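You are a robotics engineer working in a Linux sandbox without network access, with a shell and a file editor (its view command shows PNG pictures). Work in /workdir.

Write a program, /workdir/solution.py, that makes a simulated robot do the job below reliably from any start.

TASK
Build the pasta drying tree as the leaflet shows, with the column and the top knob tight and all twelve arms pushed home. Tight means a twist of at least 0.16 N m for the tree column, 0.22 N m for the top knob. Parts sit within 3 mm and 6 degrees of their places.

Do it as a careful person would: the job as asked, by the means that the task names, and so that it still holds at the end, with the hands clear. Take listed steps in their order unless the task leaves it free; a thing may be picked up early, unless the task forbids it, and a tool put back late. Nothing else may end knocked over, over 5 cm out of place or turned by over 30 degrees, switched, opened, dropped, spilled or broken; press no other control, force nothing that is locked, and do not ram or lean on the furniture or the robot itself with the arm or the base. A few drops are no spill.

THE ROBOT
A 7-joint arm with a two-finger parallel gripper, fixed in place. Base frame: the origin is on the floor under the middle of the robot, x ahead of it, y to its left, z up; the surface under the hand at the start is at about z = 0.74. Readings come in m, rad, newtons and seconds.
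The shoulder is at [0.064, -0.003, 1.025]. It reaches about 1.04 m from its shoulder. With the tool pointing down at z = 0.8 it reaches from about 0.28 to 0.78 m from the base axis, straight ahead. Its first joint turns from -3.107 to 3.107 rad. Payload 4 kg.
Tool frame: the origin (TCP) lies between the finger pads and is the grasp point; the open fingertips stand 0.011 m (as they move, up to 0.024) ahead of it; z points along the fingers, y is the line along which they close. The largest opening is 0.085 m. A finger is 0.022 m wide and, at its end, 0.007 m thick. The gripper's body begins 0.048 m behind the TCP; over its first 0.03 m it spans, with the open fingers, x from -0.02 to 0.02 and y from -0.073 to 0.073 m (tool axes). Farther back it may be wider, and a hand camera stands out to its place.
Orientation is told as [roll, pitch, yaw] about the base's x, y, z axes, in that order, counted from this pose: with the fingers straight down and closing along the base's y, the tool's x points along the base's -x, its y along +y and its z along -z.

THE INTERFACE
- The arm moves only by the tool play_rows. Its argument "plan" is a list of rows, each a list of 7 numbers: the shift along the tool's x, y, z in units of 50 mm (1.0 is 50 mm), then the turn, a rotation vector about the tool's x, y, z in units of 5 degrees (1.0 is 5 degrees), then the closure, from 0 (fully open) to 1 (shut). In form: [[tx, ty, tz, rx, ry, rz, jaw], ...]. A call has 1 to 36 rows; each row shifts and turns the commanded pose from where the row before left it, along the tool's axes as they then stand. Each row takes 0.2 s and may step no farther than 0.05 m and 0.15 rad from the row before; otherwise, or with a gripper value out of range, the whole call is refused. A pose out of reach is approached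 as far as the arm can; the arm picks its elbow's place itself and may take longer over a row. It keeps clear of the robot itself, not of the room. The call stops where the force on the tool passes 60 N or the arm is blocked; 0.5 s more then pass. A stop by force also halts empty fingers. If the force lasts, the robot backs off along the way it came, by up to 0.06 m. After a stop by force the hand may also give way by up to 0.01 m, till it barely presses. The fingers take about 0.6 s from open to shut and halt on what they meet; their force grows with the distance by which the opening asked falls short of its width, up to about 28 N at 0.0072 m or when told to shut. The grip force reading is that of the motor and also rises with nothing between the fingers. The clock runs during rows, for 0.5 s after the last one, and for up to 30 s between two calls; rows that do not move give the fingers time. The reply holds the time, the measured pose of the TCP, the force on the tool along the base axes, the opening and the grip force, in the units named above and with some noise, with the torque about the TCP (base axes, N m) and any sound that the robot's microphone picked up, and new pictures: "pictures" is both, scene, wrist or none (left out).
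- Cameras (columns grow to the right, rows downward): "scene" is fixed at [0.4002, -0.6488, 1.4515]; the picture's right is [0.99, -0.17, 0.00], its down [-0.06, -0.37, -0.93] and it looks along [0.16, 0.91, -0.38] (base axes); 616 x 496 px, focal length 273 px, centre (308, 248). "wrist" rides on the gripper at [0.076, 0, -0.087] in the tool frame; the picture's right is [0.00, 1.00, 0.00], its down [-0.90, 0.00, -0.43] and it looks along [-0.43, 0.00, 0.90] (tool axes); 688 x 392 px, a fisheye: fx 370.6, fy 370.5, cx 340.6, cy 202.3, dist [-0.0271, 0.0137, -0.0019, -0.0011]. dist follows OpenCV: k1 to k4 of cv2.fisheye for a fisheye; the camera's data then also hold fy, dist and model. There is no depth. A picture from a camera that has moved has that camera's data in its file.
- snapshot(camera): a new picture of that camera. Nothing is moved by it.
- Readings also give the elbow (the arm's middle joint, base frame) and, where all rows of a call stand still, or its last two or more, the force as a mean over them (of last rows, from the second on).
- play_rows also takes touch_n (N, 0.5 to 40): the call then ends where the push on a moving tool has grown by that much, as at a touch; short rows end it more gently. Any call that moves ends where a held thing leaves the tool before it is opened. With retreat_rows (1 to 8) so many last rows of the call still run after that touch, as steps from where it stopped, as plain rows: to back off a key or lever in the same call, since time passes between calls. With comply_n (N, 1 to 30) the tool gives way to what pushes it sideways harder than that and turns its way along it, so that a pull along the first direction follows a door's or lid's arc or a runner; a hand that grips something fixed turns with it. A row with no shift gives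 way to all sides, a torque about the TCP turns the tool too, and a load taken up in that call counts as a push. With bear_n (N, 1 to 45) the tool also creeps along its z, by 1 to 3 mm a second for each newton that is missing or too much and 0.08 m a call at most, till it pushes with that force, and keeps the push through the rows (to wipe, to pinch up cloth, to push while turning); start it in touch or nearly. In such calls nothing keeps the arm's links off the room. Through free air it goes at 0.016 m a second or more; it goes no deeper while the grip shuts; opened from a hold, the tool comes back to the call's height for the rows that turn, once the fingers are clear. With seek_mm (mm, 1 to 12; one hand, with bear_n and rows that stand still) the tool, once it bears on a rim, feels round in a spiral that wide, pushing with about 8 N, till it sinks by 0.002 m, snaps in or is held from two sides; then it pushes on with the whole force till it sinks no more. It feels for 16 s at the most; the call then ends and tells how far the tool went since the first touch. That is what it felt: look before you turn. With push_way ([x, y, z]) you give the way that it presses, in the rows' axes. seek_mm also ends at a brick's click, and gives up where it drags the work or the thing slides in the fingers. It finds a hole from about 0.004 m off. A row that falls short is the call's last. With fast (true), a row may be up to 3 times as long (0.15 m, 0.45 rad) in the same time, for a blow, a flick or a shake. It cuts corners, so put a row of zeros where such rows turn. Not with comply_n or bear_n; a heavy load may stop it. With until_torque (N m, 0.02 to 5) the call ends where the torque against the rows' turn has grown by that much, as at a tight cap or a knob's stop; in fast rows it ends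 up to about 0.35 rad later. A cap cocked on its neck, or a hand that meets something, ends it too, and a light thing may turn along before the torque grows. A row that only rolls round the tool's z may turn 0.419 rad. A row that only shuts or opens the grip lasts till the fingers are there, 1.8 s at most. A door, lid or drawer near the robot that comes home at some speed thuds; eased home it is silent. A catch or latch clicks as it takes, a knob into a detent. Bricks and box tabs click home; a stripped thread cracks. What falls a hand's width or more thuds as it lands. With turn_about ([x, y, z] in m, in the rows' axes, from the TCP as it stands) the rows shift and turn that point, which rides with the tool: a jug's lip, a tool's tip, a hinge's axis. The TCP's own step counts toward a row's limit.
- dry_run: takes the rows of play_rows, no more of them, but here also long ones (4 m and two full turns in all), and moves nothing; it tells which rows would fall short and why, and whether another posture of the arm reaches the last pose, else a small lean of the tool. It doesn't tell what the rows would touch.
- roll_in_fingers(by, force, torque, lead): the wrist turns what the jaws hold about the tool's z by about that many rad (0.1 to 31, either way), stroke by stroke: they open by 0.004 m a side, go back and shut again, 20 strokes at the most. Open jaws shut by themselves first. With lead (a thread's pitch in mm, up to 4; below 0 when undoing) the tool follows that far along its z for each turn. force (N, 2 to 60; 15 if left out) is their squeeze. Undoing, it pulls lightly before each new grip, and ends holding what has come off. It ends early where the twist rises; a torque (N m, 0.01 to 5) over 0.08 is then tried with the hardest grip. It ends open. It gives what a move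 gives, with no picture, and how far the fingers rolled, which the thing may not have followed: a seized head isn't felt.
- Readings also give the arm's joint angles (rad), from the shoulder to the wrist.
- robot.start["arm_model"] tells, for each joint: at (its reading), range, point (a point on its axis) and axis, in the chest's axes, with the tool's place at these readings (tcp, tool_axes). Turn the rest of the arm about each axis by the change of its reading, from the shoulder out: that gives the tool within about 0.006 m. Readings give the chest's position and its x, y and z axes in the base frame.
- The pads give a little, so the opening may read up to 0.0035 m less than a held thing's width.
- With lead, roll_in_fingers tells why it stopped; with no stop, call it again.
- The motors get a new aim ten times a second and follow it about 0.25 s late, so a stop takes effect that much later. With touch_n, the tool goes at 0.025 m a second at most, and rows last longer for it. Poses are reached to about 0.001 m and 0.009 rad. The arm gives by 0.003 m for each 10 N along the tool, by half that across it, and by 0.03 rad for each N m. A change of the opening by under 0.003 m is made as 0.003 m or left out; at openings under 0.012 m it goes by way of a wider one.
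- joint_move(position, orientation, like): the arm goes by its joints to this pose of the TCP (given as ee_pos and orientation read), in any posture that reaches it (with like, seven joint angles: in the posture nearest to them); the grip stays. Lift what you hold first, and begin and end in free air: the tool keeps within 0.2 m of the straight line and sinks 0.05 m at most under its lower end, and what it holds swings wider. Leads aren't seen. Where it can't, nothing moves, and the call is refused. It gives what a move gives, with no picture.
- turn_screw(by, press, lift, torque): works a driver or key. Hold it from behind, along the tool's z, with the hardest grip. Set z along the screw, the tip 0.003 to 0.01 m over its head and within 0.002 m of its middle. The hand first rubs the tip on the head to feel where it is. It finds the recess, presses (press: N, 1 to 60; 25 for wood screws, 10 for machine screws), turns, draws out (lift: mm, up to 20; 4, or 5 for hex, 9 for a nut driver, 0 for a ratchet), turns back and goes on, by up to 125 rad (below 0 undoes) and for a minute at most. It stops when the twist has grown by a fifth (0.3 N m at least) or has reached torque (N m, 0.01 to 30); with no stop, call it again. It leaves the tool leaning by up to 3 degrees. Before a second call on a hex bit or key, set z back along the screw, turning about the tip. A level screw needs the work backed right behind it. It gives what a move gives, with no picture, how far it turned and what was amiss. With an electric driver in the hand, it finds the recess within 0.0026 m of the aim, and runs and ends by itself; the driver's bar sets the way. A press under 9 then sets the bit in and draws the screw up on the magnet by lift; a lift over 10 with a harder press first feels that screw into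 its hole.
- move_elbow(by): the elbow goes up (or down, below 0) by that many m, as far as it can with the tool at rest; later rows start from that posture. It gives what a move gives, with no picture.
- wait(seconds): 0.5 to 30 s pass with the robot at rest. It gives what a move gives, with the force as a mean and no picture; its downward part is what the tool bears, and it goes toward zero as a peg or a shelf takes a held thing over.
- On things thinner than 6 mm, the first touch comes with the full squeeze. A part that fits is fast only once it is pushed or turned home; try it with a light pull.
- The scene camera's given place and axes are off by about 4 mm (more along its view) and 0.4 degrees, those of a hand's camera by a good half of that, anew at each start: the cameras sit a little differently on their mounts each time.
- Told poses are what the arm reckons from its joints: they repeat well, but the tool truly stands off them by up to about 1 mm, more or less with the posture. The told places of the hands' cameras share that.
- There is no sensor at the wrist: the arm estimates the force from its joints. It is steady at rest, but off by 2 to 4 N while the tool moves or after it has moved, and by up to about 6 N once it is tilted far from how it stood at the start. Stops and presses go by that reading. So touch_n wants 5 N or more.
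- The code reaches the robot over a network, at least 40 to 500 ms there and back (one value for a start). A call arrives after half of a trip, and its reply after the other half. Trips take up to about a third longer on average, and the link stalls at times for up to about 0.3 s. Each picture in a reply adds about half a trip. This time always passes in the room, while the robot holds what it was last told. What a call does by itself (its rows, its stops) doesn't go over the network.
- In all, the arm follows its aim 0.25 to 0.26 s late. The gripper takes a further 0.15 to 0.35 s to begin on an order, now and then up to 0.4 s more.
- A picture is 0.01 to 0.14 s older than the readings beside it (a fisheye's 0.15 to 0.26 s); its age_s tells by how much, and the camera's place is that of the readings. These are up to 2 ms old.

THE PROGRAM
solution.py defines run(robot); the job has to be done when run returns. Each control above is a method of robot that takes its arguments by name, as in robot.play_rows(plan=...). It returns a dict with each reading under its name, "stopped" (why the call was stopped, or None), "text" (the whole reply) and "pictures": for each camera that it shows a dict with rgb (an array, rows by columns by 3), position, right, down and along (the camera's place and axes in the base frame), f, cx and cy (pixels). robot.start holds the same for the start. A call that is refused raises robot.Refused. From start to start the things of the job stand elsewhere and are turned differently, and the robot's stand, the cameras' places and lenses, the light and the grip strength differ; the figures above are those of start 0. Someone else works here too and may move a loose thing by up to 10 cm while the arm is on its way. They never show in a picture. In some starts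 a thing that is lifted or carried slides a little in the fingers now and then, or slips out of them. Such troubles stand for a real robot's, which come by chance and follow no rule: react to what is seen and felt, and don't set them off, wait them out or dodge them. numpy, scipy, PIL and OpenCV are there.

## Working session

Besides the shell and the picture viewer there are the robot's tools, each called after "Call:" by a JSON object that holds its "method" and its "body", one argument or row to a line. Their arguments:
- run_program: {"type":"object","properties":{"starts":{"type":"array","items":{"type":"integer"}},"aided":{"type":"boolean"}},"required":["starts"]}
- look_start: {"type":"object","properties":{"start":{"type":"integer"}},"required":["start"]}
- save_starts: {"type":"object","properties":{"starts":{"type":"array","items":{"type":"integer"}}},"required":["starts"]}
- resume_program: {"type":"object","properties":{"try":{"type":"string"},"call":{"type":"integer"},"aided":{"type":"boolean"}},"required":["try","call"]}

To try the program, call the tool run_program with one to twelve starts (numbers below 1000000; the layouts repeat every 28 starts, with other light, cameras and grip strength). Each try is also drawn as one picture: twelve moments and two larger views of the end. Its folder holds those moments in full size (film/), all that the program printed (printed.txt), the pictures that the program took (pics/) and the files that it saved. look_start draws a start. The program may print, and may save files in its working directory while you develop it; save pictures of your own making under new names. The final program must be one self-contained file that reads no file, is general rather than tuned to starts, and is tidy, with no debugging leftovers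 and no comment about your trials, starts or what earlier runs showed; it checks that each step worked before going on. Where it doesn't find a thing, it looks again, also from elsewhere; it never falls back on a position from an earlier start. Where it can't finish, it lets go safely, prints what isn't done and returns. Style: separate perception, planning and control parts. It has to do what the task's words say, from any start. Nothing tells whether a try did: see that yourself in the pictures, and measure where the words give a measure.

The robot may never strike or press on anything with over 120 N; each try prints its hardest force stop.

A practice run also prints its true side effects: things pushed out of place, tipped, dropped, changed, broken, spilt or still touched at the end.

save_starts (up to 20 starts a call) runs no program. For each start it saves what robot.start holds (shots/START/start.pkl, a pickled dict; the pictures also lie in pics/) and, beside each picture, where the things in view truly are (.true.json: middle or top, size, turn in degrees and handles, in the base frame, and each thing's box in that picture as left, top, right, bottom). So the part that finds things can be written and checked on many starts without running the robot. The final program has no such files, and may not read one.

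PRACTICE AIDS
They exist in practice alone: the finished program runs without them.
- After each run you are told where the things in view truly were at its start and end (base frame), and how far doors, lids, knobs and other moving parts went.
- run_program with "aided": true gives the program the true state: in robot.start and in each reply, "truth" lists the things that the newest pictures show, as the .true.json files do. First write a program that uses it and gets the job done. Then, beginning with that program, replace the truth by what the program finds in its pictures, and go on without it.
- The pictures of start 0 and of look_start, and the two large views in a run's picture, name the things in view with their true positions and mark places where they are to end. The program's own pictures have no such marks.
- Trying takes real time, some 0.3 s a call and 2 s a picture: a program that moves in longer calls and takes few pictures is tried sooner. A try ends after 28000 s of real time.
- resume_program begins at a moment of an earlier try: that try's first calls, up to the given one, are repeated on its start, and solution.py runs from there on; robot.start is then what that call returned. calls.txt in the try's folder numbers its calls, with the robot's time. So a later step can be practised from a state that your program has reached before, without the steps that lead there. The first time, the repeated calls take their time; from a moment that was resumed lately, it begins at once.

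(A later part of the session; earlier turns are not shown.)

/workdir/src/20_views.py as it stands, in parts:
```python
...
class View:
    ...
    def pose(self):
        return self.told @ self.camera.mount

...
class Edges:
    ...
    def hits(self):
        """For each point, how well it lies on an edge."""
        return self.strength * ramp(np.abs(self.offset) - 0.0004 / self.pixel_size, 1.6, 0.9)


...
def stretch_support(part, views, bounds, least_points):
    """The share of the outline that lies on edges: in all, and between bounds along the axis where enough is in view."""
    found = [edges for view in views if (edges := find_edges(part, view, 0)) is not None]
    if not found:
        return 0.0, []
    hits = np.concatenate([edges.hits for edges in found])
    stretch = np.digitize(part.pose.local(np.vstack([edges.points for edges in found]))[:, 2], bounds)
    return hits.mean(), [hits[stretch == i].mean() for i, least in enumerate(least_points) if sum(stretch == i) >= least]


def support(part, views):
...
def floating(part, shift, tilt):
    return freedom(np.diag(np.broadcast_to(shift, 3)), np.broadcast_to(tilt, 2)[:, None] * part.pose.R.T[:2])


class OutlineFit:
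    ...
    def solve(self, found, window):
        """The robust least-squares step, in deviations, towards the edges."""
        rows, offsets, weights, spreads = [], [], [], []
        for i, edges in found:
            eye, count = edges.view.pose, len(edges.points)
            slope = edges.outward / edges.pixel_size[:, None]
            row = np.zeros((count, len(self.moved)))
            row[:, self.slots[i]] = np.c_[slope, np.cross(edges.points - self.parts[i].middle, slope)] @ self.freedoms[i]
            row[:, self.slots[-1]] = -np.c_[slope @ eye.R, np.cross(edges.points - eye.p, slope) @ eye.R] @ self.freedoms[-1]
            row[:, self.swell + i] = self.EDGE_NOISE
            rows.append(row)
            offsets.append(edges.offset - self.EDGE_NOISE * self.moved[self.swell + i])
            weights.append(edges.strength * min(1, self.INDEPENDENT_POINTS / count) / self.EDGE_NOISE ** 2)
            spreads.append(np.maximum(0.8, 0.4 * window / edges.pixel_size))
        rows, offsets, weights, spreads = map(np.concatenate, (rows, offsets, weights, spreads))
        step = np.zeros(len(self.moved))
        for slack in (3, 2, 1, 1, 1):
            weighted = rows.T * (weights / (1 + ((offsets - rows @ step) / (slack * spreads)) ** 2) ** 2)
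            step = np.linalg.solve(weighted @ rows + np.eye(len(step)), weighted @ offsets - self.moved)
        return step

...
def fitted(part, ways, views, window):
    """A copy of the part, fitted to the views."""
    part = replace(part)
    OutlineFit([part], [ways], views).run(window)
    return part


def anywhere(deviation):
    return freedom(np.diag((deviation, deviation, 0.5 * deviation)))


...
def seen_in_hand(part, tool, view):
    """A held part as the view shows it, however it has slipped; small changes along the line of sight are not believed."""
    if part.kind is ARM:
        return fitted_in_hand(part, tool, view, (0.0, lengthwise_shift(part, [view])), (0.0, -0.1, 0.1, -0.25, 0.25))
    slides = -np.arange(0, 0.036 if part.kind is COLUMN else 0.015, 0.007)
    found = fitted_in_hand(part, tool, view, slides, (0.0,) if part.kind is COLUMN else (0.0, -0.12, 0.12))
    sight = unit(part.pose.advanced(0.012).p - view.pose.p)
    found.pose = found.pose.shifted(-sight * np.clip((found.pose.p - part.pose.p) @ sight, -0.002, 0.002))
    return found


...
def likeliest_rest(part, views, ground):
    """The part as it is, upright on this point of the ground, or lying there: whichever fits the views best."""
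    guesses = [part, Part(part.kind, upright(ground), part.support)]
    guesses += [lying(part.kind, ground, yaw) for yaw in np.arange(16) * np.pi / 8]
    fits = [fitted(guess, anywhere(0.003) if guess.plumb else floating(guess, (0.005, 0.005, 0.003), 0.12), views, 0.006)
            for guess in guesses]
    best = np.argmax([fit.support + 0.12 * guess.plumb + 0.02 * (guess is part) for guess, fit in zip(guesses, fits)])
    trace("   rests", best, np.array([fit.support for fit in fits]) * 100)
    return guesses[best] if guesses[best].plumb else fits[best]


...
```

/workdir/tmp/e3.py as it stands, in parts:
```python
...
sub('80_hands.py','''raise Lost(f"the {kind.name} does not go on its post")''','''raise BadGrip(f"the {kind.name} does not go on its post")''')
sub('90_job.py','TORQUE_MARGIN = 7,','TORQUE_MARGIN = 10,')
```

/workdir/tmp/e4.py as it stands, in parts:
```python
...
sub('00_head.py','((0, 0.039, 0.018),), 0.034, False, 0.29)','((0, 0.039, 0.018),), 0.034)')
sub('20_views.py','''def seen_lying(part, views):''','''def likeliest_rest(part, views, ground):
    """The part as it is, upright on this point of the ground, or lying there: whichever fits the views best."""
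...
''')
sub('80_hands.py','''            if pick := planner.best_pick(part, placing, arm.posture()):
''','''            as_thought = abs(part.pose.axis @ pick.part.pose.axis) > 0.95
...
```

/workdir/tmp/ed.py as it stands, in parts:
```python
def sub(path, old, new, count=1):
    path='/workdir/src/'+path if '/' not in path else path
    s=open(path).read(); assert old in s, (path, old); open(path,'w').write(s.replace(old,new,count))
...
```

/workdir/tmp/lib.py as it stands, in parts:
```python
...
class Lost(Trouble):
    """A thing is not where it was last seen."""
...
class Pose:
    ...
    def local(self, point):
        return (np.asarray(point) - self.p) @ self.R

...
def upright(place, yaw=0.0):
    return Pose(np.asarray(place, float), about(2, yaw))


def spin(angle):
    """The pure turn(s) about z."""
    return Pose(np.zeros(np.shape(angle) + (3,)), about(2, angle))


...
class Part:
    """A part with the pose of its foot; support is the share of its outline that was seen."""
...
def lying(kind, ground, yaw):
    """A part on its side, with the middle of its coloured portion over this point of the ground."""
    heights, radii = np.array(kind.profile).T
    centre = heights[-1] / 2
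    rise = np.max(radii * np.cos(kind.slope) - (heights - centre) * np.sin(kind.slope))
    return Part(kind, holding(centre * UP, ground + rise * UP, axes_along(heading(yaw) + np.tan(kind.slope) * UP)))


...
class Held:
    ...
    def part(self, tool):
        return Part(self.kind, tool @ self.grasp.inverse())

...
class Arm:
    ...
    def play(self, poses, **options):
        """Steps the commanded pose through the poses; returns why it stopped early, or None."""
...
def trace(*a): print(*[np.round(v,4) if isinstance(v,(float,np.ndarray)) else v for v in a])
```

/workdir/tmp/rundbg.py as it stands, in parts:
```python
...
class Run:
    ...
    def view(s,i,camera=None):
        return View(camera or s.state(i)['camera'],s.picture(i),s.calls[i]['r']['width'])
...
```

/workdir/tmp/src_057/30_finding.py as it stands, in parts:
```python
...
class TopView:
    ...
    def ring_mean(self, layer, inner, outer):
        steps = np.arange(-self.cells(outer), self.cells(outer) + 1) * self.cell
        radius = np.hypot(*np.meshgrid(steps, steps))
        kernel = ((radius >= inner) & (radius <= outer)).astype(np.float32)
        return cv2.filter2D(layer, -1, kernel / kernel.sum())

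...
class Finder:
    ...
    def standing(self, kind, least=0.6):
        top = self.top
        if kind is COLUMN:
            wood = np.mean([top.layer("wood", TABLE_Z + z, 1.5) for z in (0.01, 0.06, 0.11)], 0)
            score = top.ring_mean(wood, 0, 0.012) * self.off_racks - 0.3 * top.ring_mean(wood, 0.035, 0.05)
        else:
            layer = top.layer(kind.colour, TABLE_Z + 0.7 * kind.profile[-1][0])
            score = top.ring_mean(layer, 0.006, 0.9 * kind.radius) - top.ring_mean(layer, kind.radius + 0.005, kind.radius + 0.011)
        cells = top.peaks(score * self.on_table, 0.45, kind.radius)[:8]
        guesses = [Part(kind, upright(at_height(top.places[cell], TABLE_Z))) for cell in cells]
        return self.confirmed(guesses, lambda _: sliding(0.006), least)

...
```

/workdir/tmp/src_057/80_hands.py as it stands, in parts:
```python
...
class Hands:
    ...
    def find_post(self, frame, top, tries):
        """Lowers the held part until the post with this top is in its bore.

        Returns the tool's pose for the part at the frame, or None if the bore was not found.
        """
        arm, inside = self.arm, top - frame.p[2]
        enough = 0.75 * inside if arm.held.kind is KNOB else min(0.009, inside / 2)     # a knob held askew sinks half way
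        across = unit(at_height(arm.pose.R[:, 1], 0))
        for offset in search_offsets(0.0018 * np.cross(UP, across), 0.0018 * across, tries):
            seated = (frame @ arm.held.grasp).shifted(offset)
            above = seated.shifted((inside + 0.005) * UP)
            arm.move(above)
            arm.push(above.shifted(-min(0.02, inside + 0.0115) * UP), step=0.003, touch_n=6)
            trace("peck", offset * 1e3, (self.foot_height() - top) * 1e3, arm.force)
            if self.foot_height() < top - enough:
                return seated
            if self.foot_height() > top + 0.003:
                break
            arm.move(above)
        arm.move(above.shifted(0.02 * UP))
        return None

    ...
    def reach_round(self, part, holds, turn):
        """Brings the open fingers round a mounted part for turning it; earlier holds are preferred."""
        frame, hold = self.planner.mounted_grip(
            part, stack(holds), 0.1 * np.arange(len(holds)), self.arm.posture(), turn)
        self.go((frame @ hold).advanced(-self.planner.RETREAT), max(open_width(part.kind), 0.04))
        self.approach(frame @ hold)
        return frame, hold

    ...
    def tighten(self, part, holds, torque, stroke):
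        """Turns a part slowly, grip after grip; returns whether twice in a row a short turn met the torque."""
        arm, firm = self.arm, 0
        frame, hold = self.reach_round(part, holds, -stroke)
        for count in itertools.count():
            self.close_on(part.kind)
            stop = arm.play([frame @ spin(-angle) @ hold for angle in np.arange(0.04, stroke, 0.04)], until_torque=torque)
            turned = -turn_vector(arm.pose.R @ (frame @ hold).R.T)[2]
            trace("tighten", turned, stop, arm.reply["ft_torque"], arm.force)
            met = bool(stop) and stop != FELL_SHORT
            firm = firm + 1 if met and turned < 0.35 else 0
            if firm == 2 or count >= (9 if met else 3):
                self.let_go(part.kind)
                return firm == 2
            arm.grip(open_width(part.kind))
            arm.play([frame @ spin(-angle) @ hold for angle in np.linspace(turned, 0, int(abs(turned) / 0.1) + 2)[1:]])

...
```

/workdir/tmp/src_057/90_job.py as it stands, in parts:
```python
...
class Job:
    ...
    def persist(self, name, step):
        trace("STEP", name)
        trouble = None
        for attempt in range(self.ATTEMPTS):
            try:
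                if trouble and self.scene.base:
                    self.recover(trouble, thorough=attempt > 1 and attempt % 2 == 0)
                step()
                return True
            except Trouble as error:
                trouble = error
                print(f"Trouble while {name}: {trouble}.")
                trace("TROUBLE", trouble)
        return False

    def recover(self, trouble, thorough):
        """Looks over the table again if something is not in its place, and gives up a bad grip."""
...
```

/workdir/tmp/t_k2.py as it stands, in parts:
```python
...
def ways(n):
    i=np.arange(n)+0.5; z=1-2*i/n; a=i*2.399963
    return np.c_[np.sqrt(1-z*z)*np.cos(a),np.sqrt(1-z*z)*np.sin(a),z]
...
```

```bash
cd /workdir && grep -l "DROP" runs/*/trace.txt; for f in $(grep -l "DROP" runs/*/trace.txt); do echo == $f; grep -E "STEP|TROUBLE|DROP|stock|held|refit|!" $f | cut -c1-240; done; echo; grep -h "TROUBLE" runs/0{47,48,51,53,54,55,56}_*/trace.txt | sed 's/^\[[^]]*\] //' | sort | uniq -c | sort -rn
```

```text
runs/043_start3/trace.txt
runs/043_start5/trace.txt
== runs/043_start3/trace.txt
[0 0s c0] STEP survey
[16 30s c0] stock c0.95 h1.00 h1.00 h0.98 s0.95 s0.94 s0.87 k1.00 a1.00 a0.99 a0.99 a0.98 a0.90 a0.85 a0.82 a0.80 a0.79 a0.77 a0.71 a0.66
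[28 69s c17] stock c0.94 h1.00 h1.00 h0.84 s0.95 s0.94 s0.84 k1.00 a0.99 a0.99 a0.99 a0.99 a0.96 a0.86 a0.86 a0.80 a0.78 a0.76 a0.74 a0.63
[28 69s c17] STEP free
[33 95s c33] refit arm 1.00 [-0.7164 -0.5093  0.    ] [ 0.8837 -0.0094  0.746 ]
[38 106s c35] refit arm 1.00 [0.069  0.1403 0.    ] [ 0.8837 -0.0093  0.746 ]
[43 117s c38] refit arm 1.00 [-0.0785 -0.1444  0.    ] [ 0.8837 -0.0094  0.746 ]
[48 128s c40] refit arm 1.00 [0.0517 0.3063 0.    ] [ 0.8837 -0.0091  0.746 ]
[48 128s c40] STEP drop hub
[50 135s c41] refit hub 0.84 [-0.1182  0.0936  0.    ] [0.5461 0.2407 0.754 ]
[58 150s c42] DROP hub [0.6 0.2 0.8] [-0.1  1.   0.3]
[76 178s c42] stock c0.93 h1.00 h0.98 h0.98 s0.90 s0.85[ 0.607 -0.071  0.749][-0.19  0.04  0.98] s0.72 k1.00 a1.00 a0.99 a0.98 a0.96 a0.93 a0.86 a0.83 a0.81 a0.78 a0.75 a0.70 a0.65
[76 178s c42] STEP drop spacer
[78 196s c56] refit spacer 0.90 [-0.3954 -0.1384  0.    ] [0.4035 0.1376 0.75  ]
[85 211s c56] DROP spacer [0.5 0.1 0.8] [0.5 0.8 0.3]
[103 242s c57] stock c0.94 h1.00 h1.00 h0.99 s0.97 s0.93 s0.82 k1.00 a0.98 a0.98 a0.97 a0.96 a0.92 a0.85 a0.82 a0.82 a0.78 a0.74 a0.69 a0.69
[103 242s c57] STEP drop knob
[105 263s c70] refit knob 1.00 [0.3559 0.7202 0.    ] [ 0.8016 -0.1315  0.7595]
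[113 283s c71] DROP knob [-0.1  0.7  0.9] [-0.3  0.2  1. ]
[114 285s c71]    ! play_rows heard: thud
[116 290s c71]    ! play_rows out of reach, approached as far as the arm can: row 5 (row 5: joint 4 at its end (1 is at the shoulder)
[131 310s c71] stock c0.94 h1.00 h0.96 h0.96 s0.88 s0.84 s0.72 k1.00 a1.00 a0.99 a0.98 a0.95 a0.84 a0.81 a0.78 a0.76 a0.74 a0.71 a0.70 a0.68
[131 310s c71] STEP drop column
[133 327s c85] refit column 0.94 [-2.7 -1.6  0. ] [0.5853 0.46   0.88  ]
[140 339s c85] DROP column [0.6 0.4 0.9] [-0.1  0.5  0.9]
[158 369s c85] stock c0.88[0.525 0.499 0.757][-0.01  1.   -0.08] h1.00 h0.99 h0.97 s0.92 s0.84 s0.78 k1.00 a0.99 a0.98 a0.97 a0.95 a0.92 a0.85 a0.84 a0.83 a0.73 a0.73 a0.72 a0.66
[158 369s c85] STEP again hub
[158 369s c85] STEP again spacer
[158 369s c85] STEP again knob
[158 369s c85] STEP again column
[162 390s c99] refit column 0.89 [ 0.0185 -0.1519  0.2044] [0.5254 0.4993 0.7574]
[166 397s c99]    ! play_rows stopped in row 5: the held thing left the tool
[166 397s c99] TROUBLE the column has left the fingers
[180 418s c99] stock c0.91[0.584 0.504 0.759][-0.16  0.98 -0.08] h0.99 h0.97 h0.96 s0.89 s0.83[ 0.607 -0.071  0.749][-0.18  0.04  0.98] s0.71 k1.00 a1.00 a1.00 a0.99 a0.96 a0.95 a0.83 a0.82 a0.81 a0.77 a0.76 a0.72 a0.63
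[185 440s c112] refit column 0.88 [-0.1534  0.2124 -0.9271] [0.5842 0.5045 0.7577]
[190 448s c112] held column 0.81 0.99 foot [-0.3 -0.3 -0.1] tip 0.12 30.70
[197 464s c113] STEP last
[211 486s c113] stock c0.93 h1.00 h1.00 h0.99 s0.96 s0.94 s0.83 k0.99 a0.99 a0.98 a0.98 a0.98 a0.91 a0.86 a0.84 a0.82 a0.79 a0.78 a0.67 a0.62
== runs/043_start5/trace.txt
[0 0s c0] STEP survey
[17 32s c0] stock c0.84 h1.00 h1.00 h0.99 s0.96 s0.93 s0.92 k1.00 a1.00 a0.99 a0.98 a0.98 a0.97 a0.97 a0.97 a0.96 a0.84 a0.78 a0.65 a0.64
[29 75s c17] stock c0.94 h1.00 h1.00 h1.00 s0.95 s0.93 s0.92 k1.00 a1.00 a0.99 a0.98 a0.98 a0.97 a0.96 a0.96 a0.95 a0.92 a0.77 a0.69 a0.65
[29 75s c17] STEP free
[34 98s c30] refit arm 0.54 [ 0.5024 -0.9412  0.    ] [ 0.5374 -0.2101  0.752 ]
[64 161s c32] stock c0.89 h1.00 h1.00 h0.98 s0.96 s0.94 s0.94 k1.00 a0.99 a0.99 a0.98 a0.97 a0.96 a0.96 a0.96 a0.91 a0.88 a0.72 a0.70 a0.46
[64 161s c32] STEP drop hub
[68 189s c48] refit hub 0.98 [-0.1194 -0.8626  0.    ] [0.424  0.2545 0.754 ]
[76 210s c49] DROP hub [ 0.4 -0.4  0.8] [-0.3 -0.9  0.3]
[104 262s c50] stock c0.86 h1.00 h1.00 h0.99 s0.96 s0.95 s0.93 k1.00 a1.00 a0.99 a0.99 a0.98 a0.98 a0.96 a0.94 a0.88 a0.86 a0.71 a0.66 a0.64
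[104 262s c50] STEP drop spacer
[107 282s c62] refit spacer 0.96 [0.1672 0.066  0.    ] [0.6312 0.0037 0.75  ]
[114 302s c64] DROP spacer [0.3 0.5 0.8] [-0.7  0.7  0.3]
[134 336s c64] stock c0.93 h1.00 h1.00 h1.00 s0.98 s0.92 s0.90 k1.00 a1.00 a0.99 a0.99 a0.99 a0.95 a0.95 a0.94 a0.90 a0.89 a0.78 a0.77 a0.67
[134 336s c64] STEP drop knob
[137 350s c74] refit knob 1.00 [0.2871 0.1441 0.    ] [ 0.3197 -0.3841  0.7595]
[144 368s c74] DROP knob [0.7 0.2 0.9] [ 0.1 -0.3  1. ]
[145 369s c74]    ! play_rows heard: thud
[163 401s c75] stock c0.81 h1.00 h1.00 h0.99 s1.00 s0.93 s0.90 a1.00 a1.00 a0.99 a0.98 a0.98 a0.94 a0.94 a0.92 a0.87 a0.73 a0.73 a0.58
[163 401s c75] STEP drop column
[165 417s c85] refit column 0.81 [-0.2831 -0.0715  0.    ] [0.5853 0.1388 0.88  ]
[172 434s c85] DROP column [ 0.4 -0.5  0.9] [0.5 0.  0.9]
[191 467s c85] stock c0.91[ 0.485 -0.54   0.758][ 1.    0.   -0.09] h1.00 h1.00 h0.95 s0.97 s0.95 s0.92 k0.88[0.579 0.186 0.757][-0.47  0.86  0.21] a0.99 a0.98 a0.98 a0.98 a0.94 a0.93 a0.92 a0.91 a0.88 a0.79 a0.73 a0.65
[191 467s c85] STEP again hub
[191 467s c85] STEP again spacer
[191 467s c85] STEP again knob
[195 486s c97] refit knob 0.84 [-0.5528 -0.4751 -1.2073] [0.5787 0.1855 0.7556]
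[200 495s c97] held knob 0.36 0.79 foot [-0.6  1.3 -0.4] tip -0.01 33.30
[206 509s c98] STEP again column
[210 518s c99] refit column 0.85 [ 0.3 -1.1 -1.7] [ 0.485  -0.5407  0.7567]
[215 528s c99] held column 0.70 0.89 foot [-0.8 -0.1 -0.2] tip 0.20 30.40
[221 543s c99] STEP last
[237 572s c100] stock c1.00 h1.00 h1.00 h0.99 s0.98 s0.94 s0.94 k1.00 a0.99 a0.98 a0.98 a0.97 a0.92 a0.91 a0.90 a0.90 a0.78 a0.71 a0.62 a0.52

      8 TROUBLE no knob is seen where it can be picked up
      8 TROUBLE no arm is seen where it can be picked up
      7 TROUBLE the arm fell short of a pose
      5 TROUBLE the fingers closed to 0 mm and not on the arm
      4 TROUBLE the arm has left the fingers
      3 TROUBLE the knob has left the fingers
      3 TROUBLE the arm has shifted in the fingers
      2 TROUBLE the hub has left the fingers
      2 TROUBLE the column is no longer where it was seen
      2 TROUBLE the column does not go on its post
      2 TROUBLE the base was not found
      2 TROUBLE the arm is no longer where it was seen
      1 TROUBLE the knob is not on the tree
      1 TROUBLE the hub is no longer where it was seen
      1 TROUBLE the column is not on the tree
      1 TROUBLE the arm is not in its hole
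      1 TROUBLE the arm does not go into its hole
```

```bash
cd /workdir && ls runs/056_start24 && cat runs/056_start24/printed.txt && cd tmp && python3 - <<'E'
from ed import *
sub('20_views.py','"""The share of the outline that lies on edges: in all, and between bounds along the axis where enough is in view."""',
 '"""The share of the outline that lies on edges: in all, and in each well-seen stretch between the bounds."""')
sub('20_views.py','''    stretch = np.digitize(part.pose.local(np.vstack([edges.points for edges in found]))[:, 2], bounds)
    return hits.mean(), [hits[stretch == i].mean() for i, least in enumerate(least_points) if sum(stretch == i) >= least]
''','''    stretch = np.digitize(part.pose.local(np.vstack([edges.points for edges in found]))[:, 2], bounds)
    well_seen = [i for i, least in enumerate(least_points) if np.sum(stretch == i) >= least]
    return hits.mean(), [hits[stretch == i].mean() for i in well_seen]
''')
sub('20_views.py','''            row = np.zeros((count, len(self.moved)))
            row[:, self.slots[i]] = np.c_[slope, np.cross(edges.points - self.parts[i].middle, slope)] @ self.freedoms[i]
            row[:, self.slots[-1]] = -np.c_[slope @ eye.R, np.cross(edges.points - eye.p, slope) @ eye.R] @ self.freedoms[-1]
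''','''            by_part = np.c_[slope, np.cross(edges.points - self.parts[i].middle, slope)]
            by_camera = -np.c_[slope @ eye.R, np.cross(edges.points - eye.p, slope) @ eye.R]
            row = np.zeros((count, len(self.moved)))
            row[:, self.slots[i]] = by_part @ self.freedoms[i]
            row[:, self.slots[-1]] = by_camera @ self.freedoms[-1]
''')
sub('20_views.py','"""A held part as the view shows it, however it has slipped; small changes along the line of sight are not believed."""',
 '"""A held part as the view shows it, however it has slipped; small changes in its distance are not believed."""')
sub('20_views.py','''    guesses = [part, Part(part.kind, upright(ground), part.support)]
    guesses += [lying(part.kind, ground, yaw) for yaw in np.arange(16) * np.pi / 8]
    fits = [fitted(guess, anywhere(0.003) if guess.plumb else floating(guess, (0.005, 0.005, 0.003), 0.12), views, 0.006)
            for guess in guesses]
''','''    def ways(guess):
        return anywhere(0.003) if guess.plumb else floating(guess, (0.005, 0.005, 0.003), 0.12)

    guesses = [part, Part(part.kind, upright(ground), part.support)]
    guesses += [lying(part.kind, ground, yaw) for yaw in np.arange(16) * np.pi / 8]
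    fits = [fitted(guess, ways(guess), views, 0.006) for guess in guesses]
''')
sub('30_finding.py','''            score = top.ring_mean(layer, 0.006, 0.9 * kind.radius) - top.ring_mean(layer, kind.radius + 0.005, kind.radius + 0.011)
''','''            around = top.ring_mean(layer, kind.radius + 0.005, kind.radius + 0.011)
            score = top.ring_mean(layer, 0.006, 0.9 * kind.radius) - around
''')
sub('80_hands.py','''        Returns the tool's pose for the part at the frame, or None if the bore was not found.
''','''        Returns the tool's pose for the part at the frame, or None if the bore was not found.
        The knob has to sink the furthest, because the rim of its bore also lets it sink when it is held askew.
''')
sub('80_hands.py','min(0.009, inside / 2)     # a knob held askew sinks half way','min(0.009, inside / 2)')
sub('80_hands.py','''            stop = arm.play([frame @ spin(-angle) @ hold for angle in np.arange(0.04, stroke, 0.04)], until_torque=torque)
''','''            stop = arm.play(twist, until_torque=torque)
''')
sub('80_hands.py','''        frame, hold = self.reach_round(part, holds, -stroke)
        for count''','''        frame, hold = self.reach_round(part, holds, -stroke)
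        twist = [frame @ spin(-angle) @ hold for angle in np.arange(0.04, stroke, 0.04)]
        for count''')
E
cd .. && ./build.sh final && python3 tmp/lint.py
```

```text
calls.pkl
calls.txt
film
film.png
pics
printed.txt
solution.py
states.pkl
trace.txt
Trouble while fitting the top hub: the hub has left the fingers.
Trouble while fitting arm 2 of the bottom hub: the arm has shifted in the fingers.
Trouble while fitting arm 2 of the top hub: the arm is no longer where it was seen.
The tree is built.
2766 lines
```

```bash
cd /workdir/tmp && python3 - <<'E'
from ed import *
sub('90_job.py','''            except Trouble as error:
                trouble = error
                print(f"Trouble while {name}: {trouble}.")
                trace("TROUBLE", trouble)
''','''            except Trouble as error:
                trouble = error
            except (ValueError, IndexError) as error:
                trouble = Lost(f"the pictures gave too little to compute with ({error})")
            print(f"Trouble while {name}: {trouble}.")
            trace("TROUBLE", trouble)
''')
E
cd .. && ./build.sh final && python3 tmp/lint.py && ./build.sh
```

```text
2768 lines
```

Call:
{"method": "run_program", "body": {
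  "starts": [26,27]
}}

```text
start 26: the program ran to its end; ended at 2272 s after 859 calls; force stops 2, the hardest at 94 N; side effects: none; picture: runs/058_start26/film.png
truly, at the start (base frame, m): marble base middle [0.414, 0.371, 0.759], turned -45.0 degrees; arm hub middle [-0.048, 0.627, 0.754], turned 151.0 degrees; tree spacer middle [0.377, 0.189, 0.75], turned -112.0 degrees; drying arm middle [0.108, 0.769, 0.746], turned 19.0 degrees; drying arm middle [0.414, 0.665, 0.746], turned -130.0 degrees; drying arm middle [0.228, 0.475, 0.746], turned -9.0 degrees; drying arm middle [0.175, 0.648, 0.752], turned -57.0 degrees; arm hub middle [0.066, 0.543, 0.754], turned 94.0 degrees; tree spacer middle [0.59, 0.034, 0.75], turned 6.0 degrees; drying arm middle [0.284, 0.303, 0.746], turned 153.0 degrees; drying arm middle [0.451, 0.542, 0.746], turned 109.0 degrees; drying arm middle [0.596, 0.3, 0.749], turned 81.0 degrees; drying arm middle [0.649, 0.224, 0.762], turned 53.0 degrees; arm hub middle [0.152, 0.409, 0.754], turned -134.0 degrees; tree spacer middle [0.512, 0.236, 0.75], turned -32.0 degrees; drying arm middle [0.701, -0.045, 0.746], turned -172.0 degrees
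truly, at the end (base frame, m): marble base middle [0.394, 0.327, 0.759], turned -82.0 degrees; arm hub middle [0.394, 0.328, 0.946], turned -57.0 degrees; drying arm middle [0.314, 0.366, 0.991], turned -27.0 degrees; drying arm middle [0.473, 0.285, 0.989], turned -28.0 degrees; drying arm middle [0.384, 0.416, 0.894], turned 97.0 degrees; drying arm middle [0.443, 0.253, 0.941], turned -56.0 degrees; arm hub middle [0.394, 0.326, 0.994], turned 154.0 degrees; tree spacer middle [0.394, 0.327, 1.018], turned 22.0 degrees; drying arm middle [0.4, 0.238, 0.893], turned 94.0 degrees; drying arm middle [0.304, 0.323, 0.895], turned 3.0 degrees; drying arm middle [0.482, 0.333, 0.894], turned -177.0 degrees; drying arm middle [0.344, 0.402, 0.941], turned 125.0 degrees; arm hub middle [0.393, 0.327, 0.898], turned -176.0 degrees; drying arm middle [0.433, 0.407, 0.989], turned -116.0 degrees; drying arm middle [0.469, 0.376, 0.941], turned -147.0 degrees; drying arm middle [0.321, 0.277, 0.941], turned 35.0 degrees
Trouble while making room at an arm: the arm lies where it can neither be picked up nor pushed away.
Trouble while making room at an arm: the arm lies where it can neither be picked up nor pushed away.
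Trouble while fitting arm 1 of the bottom hub: the arm was stopped on its way: stopped in row 29: the force on the tool passed its limit at 89 N (the readings are from after the stop); the commanded pose is now the measured one.
Trouble while fitting arm 1 of the bottom hub: the arm was stopped on its way: stopped in row 3: the force on the tool passed its limit at 94 N (the readings are from after the stop); the commanded pose is now the measured one.
Trouble while fitting arm 4 of the top hub: the arm lies where it can neither be picked up nor pushed away.
Trouble while fitting arm 4 of the top hub: the arm lies where it can neither be picked up nor pushed away.
Trouble while fitting arm 4 of the top hub: the arm lies where it can neither be picked up nor pushed away.
Trouble while fitting arm 4 of the top hub: the arm lies where it can neither be picked up nor pushed away.
Trouble while fitting arm 4 of the top hub: the arm lies where it can neither be picked up nor pushed away.
Trouble while fitting arm 4 of the top hub: the arm lies where it can neither be picked up nor pushed away.
Trouble while fitting arm 4 of the top hub: the arm lies where it can neither be picked up nor pushed away.
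Trouble while fitting arm 4 of the top hub: the arm lies where it can neither be picked up nor pushed away.
Trouble while fitting arm 4 of the top hub: the arm lies where it can neither be picked up nor pushed away.
Trouble while fitting arm 4 of the top hub: the arm lies where it can neither be picked up nor pushed away.
Not done: fitting arm 4 of the top hub; checking that all arms are home.

start 27: the program ran to its end; ended at 1582 s after 620 calls; force stops 0; side effects: none; picture: runs/058_start27/film.png
truly, at the start (base frame, m): marble base middle [0.492, 0.329, 0.759], turned -122.0 degrees; arm hub middle [0.112, 0.477, 0.754], turned 115.0 degrees; tree spacer middle [0.597, -0.127, 0.75], turned 92.0 degrees; drying arm middle [0.21, 0.58, 0.762], turned 73.0 degrees; drying arm middle [0.147, 0.669, 0.746], turned -170.0 degrees; drying arm middle [0.307, 0.66, 0.756], turned -109.0 degrees; drying arm middle [0.335, 0.542, 0.762], turned 73.0 degrees; arm hub middle [0.009, 0.599, 0.754], turned -142.0 degrees; tree spacer middle [0.634, 0.035, 0.75], turned 52.0 degrees; drying arm middle [0.268, 0.385, 0.746], turned 130.0 degrees; drying arm middle [0.448, 0.54, 0.759], turned 87.0 degrees; drying arm middle [0.587, 0.214, 0.746], turned 16.0 degrees; drying arm middle [0.827, 0.191, 0.746], turned 132.0 degrees; arm hub middle [0.41, 0.159, 0.754], turned 3.0 degrees; tree spacer middle [0.636, -0.041, 0.75], turned 3.0 degrees; drying arm middle [0.723, 0.286, 0.746], turned -157.0 degrees
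truly, at the end (base frame, m): marble base middle [0.492, 0.329, 0.759], turned -122.0 degrees; arm hub middle [0.493, 0.328, 0.994], turned 8.0 degrees; drying arm middle [0.528, 0.412, 0.941], turned 67.0 degrees; drying arm middle [0.462, 0.246, 0.943], turned 70.0 degrees; drying arm middle [0.404, 0.315, 0.989], turned -171.0 degrees; drying arm middle [0.56, 0.387, 0.893], turned 41.0 degrees; arm hub middle [0.493, 0.329, 0.946], turned -111.0 degrees; drying arm middle [0.436, 0.399, 0.895], turned 128.0 degrees; drying arm middle [0.42, 0.276, 0.893], turned 36.0 degrees; drying arm middle [0.547, 0.259, 0.893], turned -52.0 degrees; drying arm middle [0.411, 0.364, 0.941], turned 157.0 degrees; arm hub middle [0.492, 0.329, 0.898], turned -52.0 degrees; tree spacer middle [0.492, 0.328, 1.018], turned 97.0 degrees; drying arm middle [0.48, 0.417, 0.989], turned 99.0 degrees; drying arm middle [0.577, 0.297, 0.941], turned -21.0 degrees; drying arm middle [0.504, 0.24, 0.989], turned 97.0 degrees
Trouble while fitting the top hub: the hub has left the fingers.
Trouble while fitting arm 3 of the top hub: the pictures gave too little to compute with (zero-size array to reduction operation maximum which has no identity).
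Trouble while fitting arm 3 of the top hub: the arm has left the fingers.
The tree is built.
```

```bash
cd /workdir; grep -nE "STEP|TROUBLE|!|shove|stock" runs/058_start26/trace.txt | cut -c1-330 | head -80
```

```text
1:[0 0s c0] STEP looking over the table
2:[19 39s c1] stock c0.95 h1.00 h1.00 h0.98 s0.96 s0.96 s0.90 k1.00 a1.00 a1.00 a0.99 a0.98 a0.97 a0.97 a0.96 a0.94 a0.93 a0.91 a0.89 a0.80
3:[30 83s c20] stock c0.91 h1.00 h0.99 h0.98 s0.96 s0.96 s0.91 k0.94 a1.00 a1.00 a1.00 a0.97 a0.97 a0.96 a0.96 a0.95 a0.94 a0.92 a0.90 a0.79
4:[30 83s c20] STEP setting the column on its stud
22:[62 148s c38] STEP screwing the column tight
31:[85 359s c39] STEP fitting the bottom hub
44:[102 411s c48] STEP fitting the bottom spacer
55:[117 444s c49] STEP fitting the middle hub
73:[140 505s c51] STEP fitting the middle spacer
84:[155 540s c52] STEP fitting the top hub
97:[171 578s c54] STEP fitting the top spacer
108:[187 609s c54] STEP staggering the hubs
121:[202 636s c55] STEP setting the knob on the rod
139:[221 671s c57] STEP screwing the knob tight
143:[228 874s c57]    ! roll_in_fingers stopped: the twist at the wrist rose to the torque asked for
153:[245 905s c58] STEP making room at the arms
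155:[250 918s c61] shove [867.1 122.9 746. ] [879.3  29.6 767.9] [-5.4 29.5  0. ] [ 0.9  0.2  0.5  0.2 -1.  -0.   0.5  0.1 -0.9]
156:[255 930s c62] shoved [ 0.5  0.6 -0.7] [-0.1 -0.5  1.5]
163:[283 982s c64] stock a1.00 a0.99 a0.99 a0.99 a0.98 a0.97 a0.94 a0.93 a0.91 a0.88 a0.78 a0.75
165:[288 1006s c76] TROUBLE the arm lies where it can neither be picked up nor pushed away
172:[309 1049s c79] stock a0.98 a0.98 a0.97 a0.97 a0.97 a0.97 a0.96 a0.95 a0.92 a0.91 a0.89 a0.79
174:[314 1075s c93] TROUBLE the arm lies where it can neither be picked up nor pushed away
181:[335 1115s c96] stock a1.00 a0.99 a0.99 a0.99 a0.99 a0.99 a0.96 a0.93 a0.93 a0.90 a0.85 a0.80
182:[335 1115s c96] STEP fitting arm 1 of the bottom hub
184:[336 1132s c106]    ! play_rows stops so far: 1, the hardest at 89 N | stopped in row 29: the force on the tool passed its limit at 89 N (the readings are from after the stop)
185:[336 1132s c106] TROUBLE the arm was stopped on its way: stopped in row 29: the force on the tool passed its limit at 89 N (the readings are from after the stop); the commanded pose is now the measured one
187:[337 1134s c107]    ! play_rows stops so far: 2, the hardest at 94 N | stopped in row 3: the force on the tool passed its limit at 94 N (the readings are from after the stop)
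188:[337 1134s c107] TROUBLE the arm was stopped on its way: stopped in row 3: the force on the tool passed its limit at 94 N (the readings are from after the stop); the commanded pose is now the measured one
189:[338 1136s c107]    ! play_rows stops so far: 2, the hardest at 94 N
190:[339 1138s c107]    ! play_rows stops so far: 2, the hardest at 94 N
191:[340 1140s c107]    ! play_rows stops so far: 2, the hardest at 94 N
192:[341 1140s c107]    ! play_rows stops so far: 2, the hardest at 94 N
193:[342 1143s c107]    ! play_rows stops so far: 2, the hardest at 94 N
194:[343 1144s c107]    ! play_rows stops so far: 2, the hardest at 94 N
195:[344 1146s c107]    ! play_rows stops so far: 2, the hardest at 94 N
196:[345 1146s c107]    ! play_rows stops so far: 2, the hardest at 94 N
197:[346 1148s c107]    ! play_rows stops so far: 2, the hardest at 94 N
198:[347 1149s c107]    ! play_rows stops so far: 2, the hardest at 94 N
199:[348 1152s c107]    ! play_rows stops so far: 2, the hardest at 94 N
200:[349 1152s c107]    ! play_rows stops so far: 2, the hardest at 94 N
201:[350 1154s c107]    ! play_rows stops so far: 2, the hardest at 94 N
202:[351 1155s c107]    ! play_rows stops so far: 2, the hardest at 94 N
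203:[352 1157s c107]    ! play_rows stops so far: 2, the hardest at 94 N
204:[353 1158s c107]    ! play_rows stops so far: 2, the hardest at 94 N
205:[354 1164s c109]    ! play_rows stops so far: 2, the hardest at 94 N
206:[355 1165s c109]    ! play_rows stops so far: 2, the hardest at 94 N
207:[356 1168s c109]    ! play_rows stops so far: 2, the hardest at 94 N
208:[357 1169s c109]    ! play_rows stops so far: 2, the hardest at 94 N
215:[357 1169s c109] stock a1.00 a0.99 a0.98 a0.98 a0.97 a0.97 a0.97 a0.94 a0.94 a0.88 a0.86 a0.86
217:[358 1181s c118]    ! play_rows stops so far: 2, the hardest at 94 N
218:[359 1182s c118]    ! play_rows stops so far: 2, the hardest at 94 N
219:[360 1183s c118]    ! play_rows stops so far: 2, the hardest at 94 N
220:[361 1184s c118]    ! play_rows stops so far: 2, the hardest at 94 N
223:[362 1186s c118]    ! play_rows stops so far: 2, the hardest at 94 N
224:[363 1188s c118]    ! play_rows stops so far: 2, the hardest at 94 N
225:[364 1190s c118]    ! play_rows stops so far: 2, the hardest at 94 N
226:[365 1192s c118]    ! play_rows stops so far: 2, the hardest at 94 N
227:[366 1193s c118]    ! play_rows stops so far: 2, the hardest at 94 N
230:[367 1195s c118]    ! play_rows stops so far: 2, the hardest at 94 N
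231:[368 1196s c118]    ! play_rows stops so far: 2, the hardest at 94 N
236:[369 1199s c119]    ! play_rows stops so far: 2, the hardest at 94 N
237:[370 1200s c119]    ! play_rows stops so far: 2, the hardest at 94 N
240:[371 1202s c119]    ! play_rows stops so far: 2, the hardest at 94 N
242:[372 1204s c119]    ! play_rows stops so far: 2, the hardest at 94 N
244:[373 1205s c119]    ! play_rows stops so far: 2, the hardest at 94 N
246:[374 1207s c119]    ! play_rows stops so far: 2, the hardest at 94 N
248:[375 1208s c119]    ! play_rows stops so far: 2, the hardest at 94 N
250:[376 1209s c119]    ! play_rows stops so far: 2, the hardest at 94 N
251:[377 1211s c119]    ! play_rows stops so far: 2, the hardest at 94 N
252:[378 1212s c119]    ! play_rows stops so far: 2, the hardest at 94 N
254:[378 1212s c119] STEP fitting arm 2 of the bottom hub
256:[379 1216s c120]    ! play_rows stops so far: 2, the hardest at 94 N
257:[380 1217s c120]    ! play_rows stops so far: 2, the hardest at 94 N
258:[381 1219s c120]    ! play_rows stops so far: 2, the hardest at 94 N
259:[382 1220s c120]    ! play_rows stops so far: 2, the hardest at 94 N
262:[383 1222s c120]    ! play_rows stops so far: 2, the hardest at 94 N
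263:[384 1224s c120]    ! play_rows stops so far: 2, the hardest at 94 N
264:[385 1225s c120]    ! play_rows stops so far: 2, the hardest at 94 N
265:[386 1228s c120]    ! play_rows stops so far: 2, the hardest at 94 N
266:[387 1228s c120]    ! play_rows stops so far: 2, the hardest at 94 N
```

View /workdir/runs/058_start26/film.png

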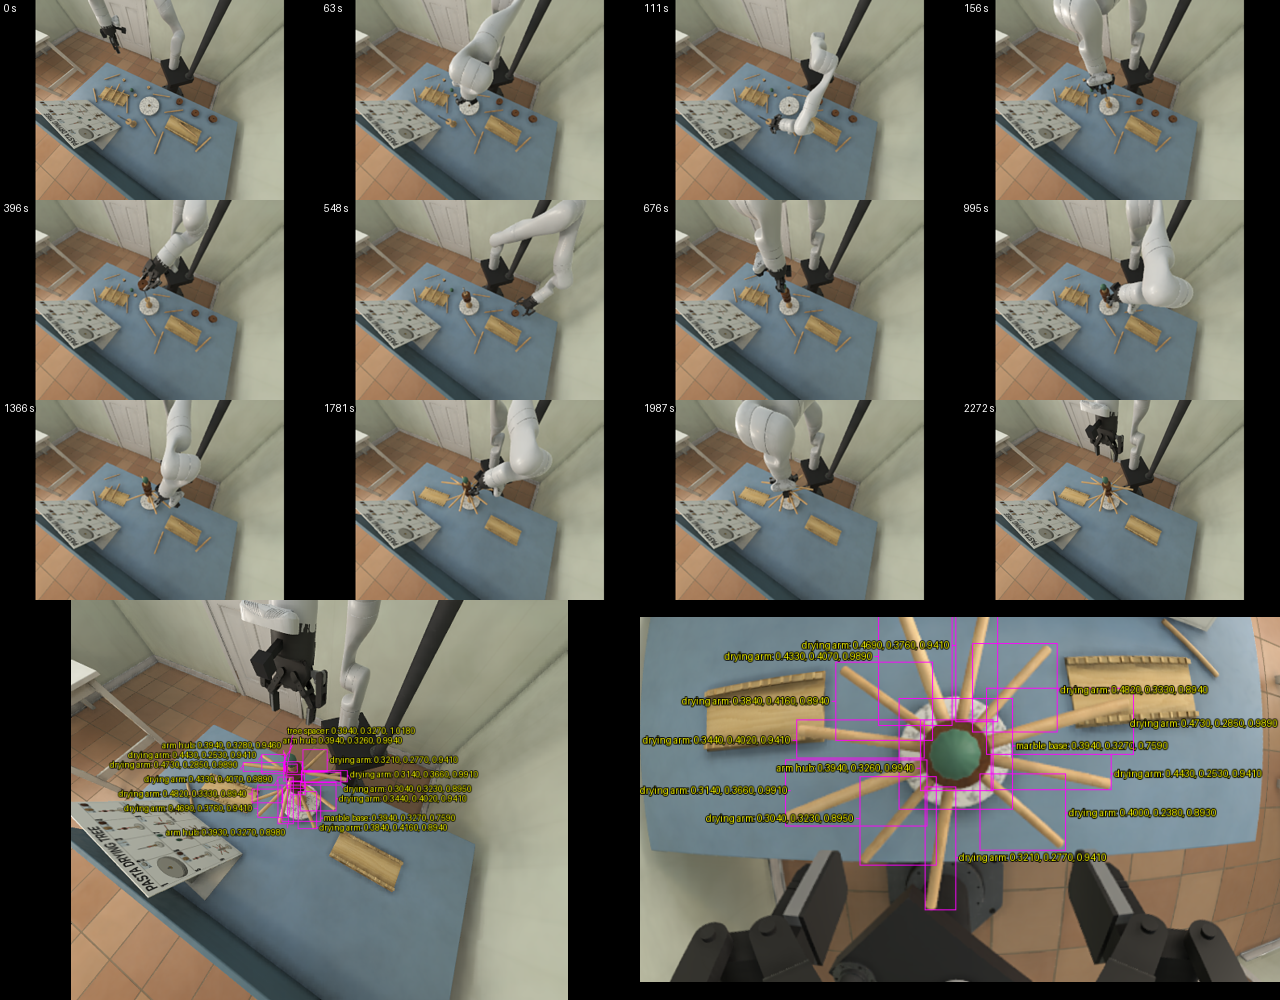

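```bash
cd /workdir && grep -v "stops so far: 2, the hardest at 94 N$" runs/058_start26/trace.txt | sed -n 150,200p | cut -c1-260; cat tmp/rundbg.py; cat tmp/t_d1.py; cat tmp/t_lag.py
```

```text
[245 905s c58]    yaw -0.21 0.44 40.62
[245 905s c58]    yaw -0.28 0.46 69.43
[245 905s c58]    yaw -0.46 0.47 10.70
[245 905s c58] STEP making room at the arms
[250 918s c61] refit arm 1.00 [-1.8 -1.2  0. ] [0.8671 0.1229 0.746 ]
[250 918s c61] shove [867.1 122.9 746. ] [879.3  29.6 767.9] [-5.4 29.5  0. ] [ 0.9  0.2  0.5  0.2 -1.  -0.   0.5  0.1 -0.9]
[255 930s c62] shoved [ 0.5  0.6 -0.7] [-0.1 -0.5  1.5]
[283 982s c64]    sighted tree 0.75 [-0.6  2.  -0.6]
[283 982s c64]    sighted tree 0.82 [ 0.1  2.1 -0.8]
[283 982s c64] tree [ 0.5158 -0.6697  0.    ] [0.4132 0.3708 0.74  ]
[283 982s c64]    yaw -0.41 0.43 40.21
[283 982s c64]    yaw -0.40 0.45 69.03
[283 982s c64]    yaw -0.15 0.52 10.55
[283 982s c64] stock a1.00 a0.99 a0.99 a0.99 a0.98 a0.97 a0.94 a0.93 a0.91 a0.88 a0.78 a0.75
[288 1006s c76] refit arm 1.00 [ 0.0243 -0.4631  0.    ] [0.867  0.1556 0.746 ]
[288 1006s c76] TROUBLE the arm lies where it can neither be picked up nor pushed away
[309 1049s c79]    sighted tree 0.71 [-0.1  2.6 -1.7]
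[309 1049s c79]    sighted tree 0.79 [ 0.1  1.9 -1. ]
[309 1049s c79] tree [ 0.2142 -0.1795  0.    ] [0.4134 0.3706 0.74  ]
[309 1049s c79]    yaw -0.21 0.45 40.00
[309 1049s c79]    yaw -0.00 0.46 69.03
[309 1049s c79]    yaw 0.18 0.53 10.74
[309 1049s c79] stock a0.98 a0.98 a0.97 a0.97 a0.97 a0.97 a0.96 a0.95 a0.92 a0.91 a0.89 a0.79
[314 1075s c93] refit arm 1.00 [-1.2682 -0.6012  0.    ] [0.8669 0.1557 0.746 ]
[314 1075s c93] TROUBLE the arm lies where it can neither be picked up nor pushed away
[335 1115s c96]    sighted tree 0.78 [-0.3  1.4 -0.8]
[335 1115s c96]    sighted tree 0.75 [-0.2  1.2 -0.5]
[335 1115s c96] tree [ 0.0503 -0.3351  0.    ] [0.4135 0.3703 0.74  ]
[335 1115s c96]    yaw 0.29 0.42 40.29
[335 1115s c96]    yaw 0.73 0.44 69.76
[335 1115s c96]    yaw -0.68 0.51 10.05
[335 1115s c96] stock a1.00 a0.99 a0.99 a0.99 a0.99 a0.99 a0.96 a0.93 a0.93 a0.90 a0.85 a0.80
[335 1115s c96] STEP fitting arm 1 of the bottom hub
[335 1115s c96] pick arm 1.45 lean 1.27 [22.2  0.  87.2]
[336 1132s c106]    ! play_rows stops so far: 1, the hardest at 89 N | stopped in row 29: the force on the tool passed its limit at 89 N (the readings are from after the stop)
[336 1132s c106] TROUBLE the arm was stopped on its way: stopped in row 29: the force on the tool passed its limit at 89 N (the readings are from after the stop); the commanded pose is now the measured one
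[336 1132s c106] pick arm 1.46 lean 1.27 [22.2  0.  87.2]
[337 1134s c107]    ! play_rows stops so far: 2, the hardest at 94 N | stopped in row 3: the force on the tool passed its limit at 94 N (the readings are from after the stop)
[337 1134s c107] TROUBLE the arm was stopped on its way: stopped in row 3: the force on the tool passed its limit at 94 N (the readings are from after the stop); the commanded pose is now the measured one
[357 1169s c109]    sighted tree 0.90 [ 0.5  1.6 -0.3]
[357 1169s c109]    sighted tree 0.87 [ 0.3  2.2 -0.6]
[357 1169s c109] tree [-0.5321  0.1025  0.    ] [0.393  0.3269 0.74  ]
[357 1169s c109]    yaw -35.87 0.39 4.42
[357 1169s c109]    yaw -35.78 0.42 33.98
[357 1169s c109]    yaw -35.84 0.52 64.21
[357 1169s c109] stock a1.00 a0.99 a0.98 a0.98 a0.97 a0.97 a0.97 a0.94 a0.94 a0.88 a0.86 a0.86
[357 1169s c109] pick arm 1.35 lean 1.12 [22.3  0.  90.7]
[361 1184s c118] refit arm 1.00 [ 0.1985 -0.1283  0.    ] [0.2545 0.2468 0.746 ]
[361 1184s c118]    anew 1.35 26.00 lean 1.12 [22.3  0.  90.7]
[366 1193s c118]    sitting 0 [ 96.5  95.8 100. ] [ 0.2  0.9 -0.1]
[366 1193s c118] held arm 0.95 0.97 foot [-0.2  0.9 -0.1] tip -0.05 11.50
import sys; sys.path.insert(0,'/workdir/tmp')
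import pickle, io, glob
import lib
from lib import *
from dbg import canvas, dots, draw, crop, mont
np.set_printoptions(precision=4,suppress=True,linewidth=200)
class _U(pickle.Unpickler):
    def persistent_load(s,pid): return getattr(lib,pid[1])
def thaw(b): return None if b is None else _U(io.BytesIO(b)).load()
def stream(f):
    out=[]
    try:
        with open(f,'rb') as h:
            while True: out.append(pickle.load(h))
    except (EOFError,FileNotFoundError): pass
    return out
class Run:
    def __init__(s,name):
        s.dir=sorted(glob.glob(f'/workdir/runs/{name}*'))[0]
        s.calls={c['i']:c for c in stream(s.dir+'/calls.pkl')}
        s.states=stream(s.dir+'/states.pkl')
        s.pics=[i for i,c in s.calls.items() if c['pic']]
        s.files=dict(zip(s.pics,sorted(glob.glob(s.dir+'/pics/*_wrist.png'),key=lambda f:int(f.split('/')[-1].split('_')[0]))[1:]))
    def pose(s,i):
        r=s.calls[i]['r']; return Pose(np.array(r['ee_pos']),Rotation.from_euler('xyz',r['orientation']).as_matrix()@TOOL_DOWN)
    def state(s,i):
        c=s.calls.get(i)
        if c and c.get('state'): return thaw(c['state'])
        return thaw([b for k,_,b in s.states if k<=i][-1])
    def picture(s,i):
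        p=dict(s.calls[i]['pic']); p['rgb']=cv2.imread(s.files[i])[...,::-1].copy(); return p
    def view(s,i,camera=None):
        return View(camera or s.state(i)['camera'],s.picture(i),s.calls[i]['r']['width'])
    def truth(s,i,name=''):
        return [t for t in s.calls[i]['r'].get('truth',[]) if name in t['name']]
    def arm(s,i):
        st=s.state(i); a=Arm.__new__(Arm); a.kin=st['kin']; a.closure=st['closure']; a.read(s.calls[i]['r']); a.aim=a.pose; return a
from rundbg import *
import sys
r=Run(sys.argv[1])
for k in map(int,sys.argv[2:]):
    for i in range(k-5,k+1):
        c=r.calls[i]; print(i,c['n'],c['k'],c['rows'],c['r']['ee_pos'],c['r']['width'],c['r']['force'],c['r']['stopped'])
    print()
import glob,re,sys,numpy as np
for f in sorted(glob.glob('/workdir/runs/0*/trace.txt')):
    if f.split('/')[-2]<sys.argv[1]: continue
    seq=[]; step=''
    for l in open(f):
        if 'STEP' in l: step=l.split('STEP fitting ')[-1].strip()[:19]
        m=re.search(r'press (\S+) at (\S+) F \[\s*(\S+)',l)
        if m: seq.append((float(m[1]),float(m[2])-float(m[1]),float(m[3])))
        elif seq and ('hanging' in l or 'TROUBLE' in l):
            print(f.split('/')[-2][:3],step.replace('of the ',''),' '.join(f"{d:g}:{g:.1f}/{F:.1f}" for d,g,F in seq[:16]),'=>',l.split('hanging')[-1].strip()[:10]); seq=[]
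```

```bash
cd /workdir/tmp && python3 - <<'E'
from rundbg import *
r=Run('058_start26')
for c in r.calls:
    if 326<=c['i']<=340:
        x=c['r']; print(c['i'],c['n'],c['rows'],x['time'],x['ee_pos'],x['orientation'],'J',np.round(x['joint angles'],2),'E',x['elbow'],x['force'],(x['stopped'] or '')[:60])
print(r.calls[335]['r']['text'])
print(r.calls[336]['r']['text'])
E
```

```text
Traceback (most recent call last):
  File "<stdin>", line 4, in <module>
TypeError: 'int' object is not subscriptable
```

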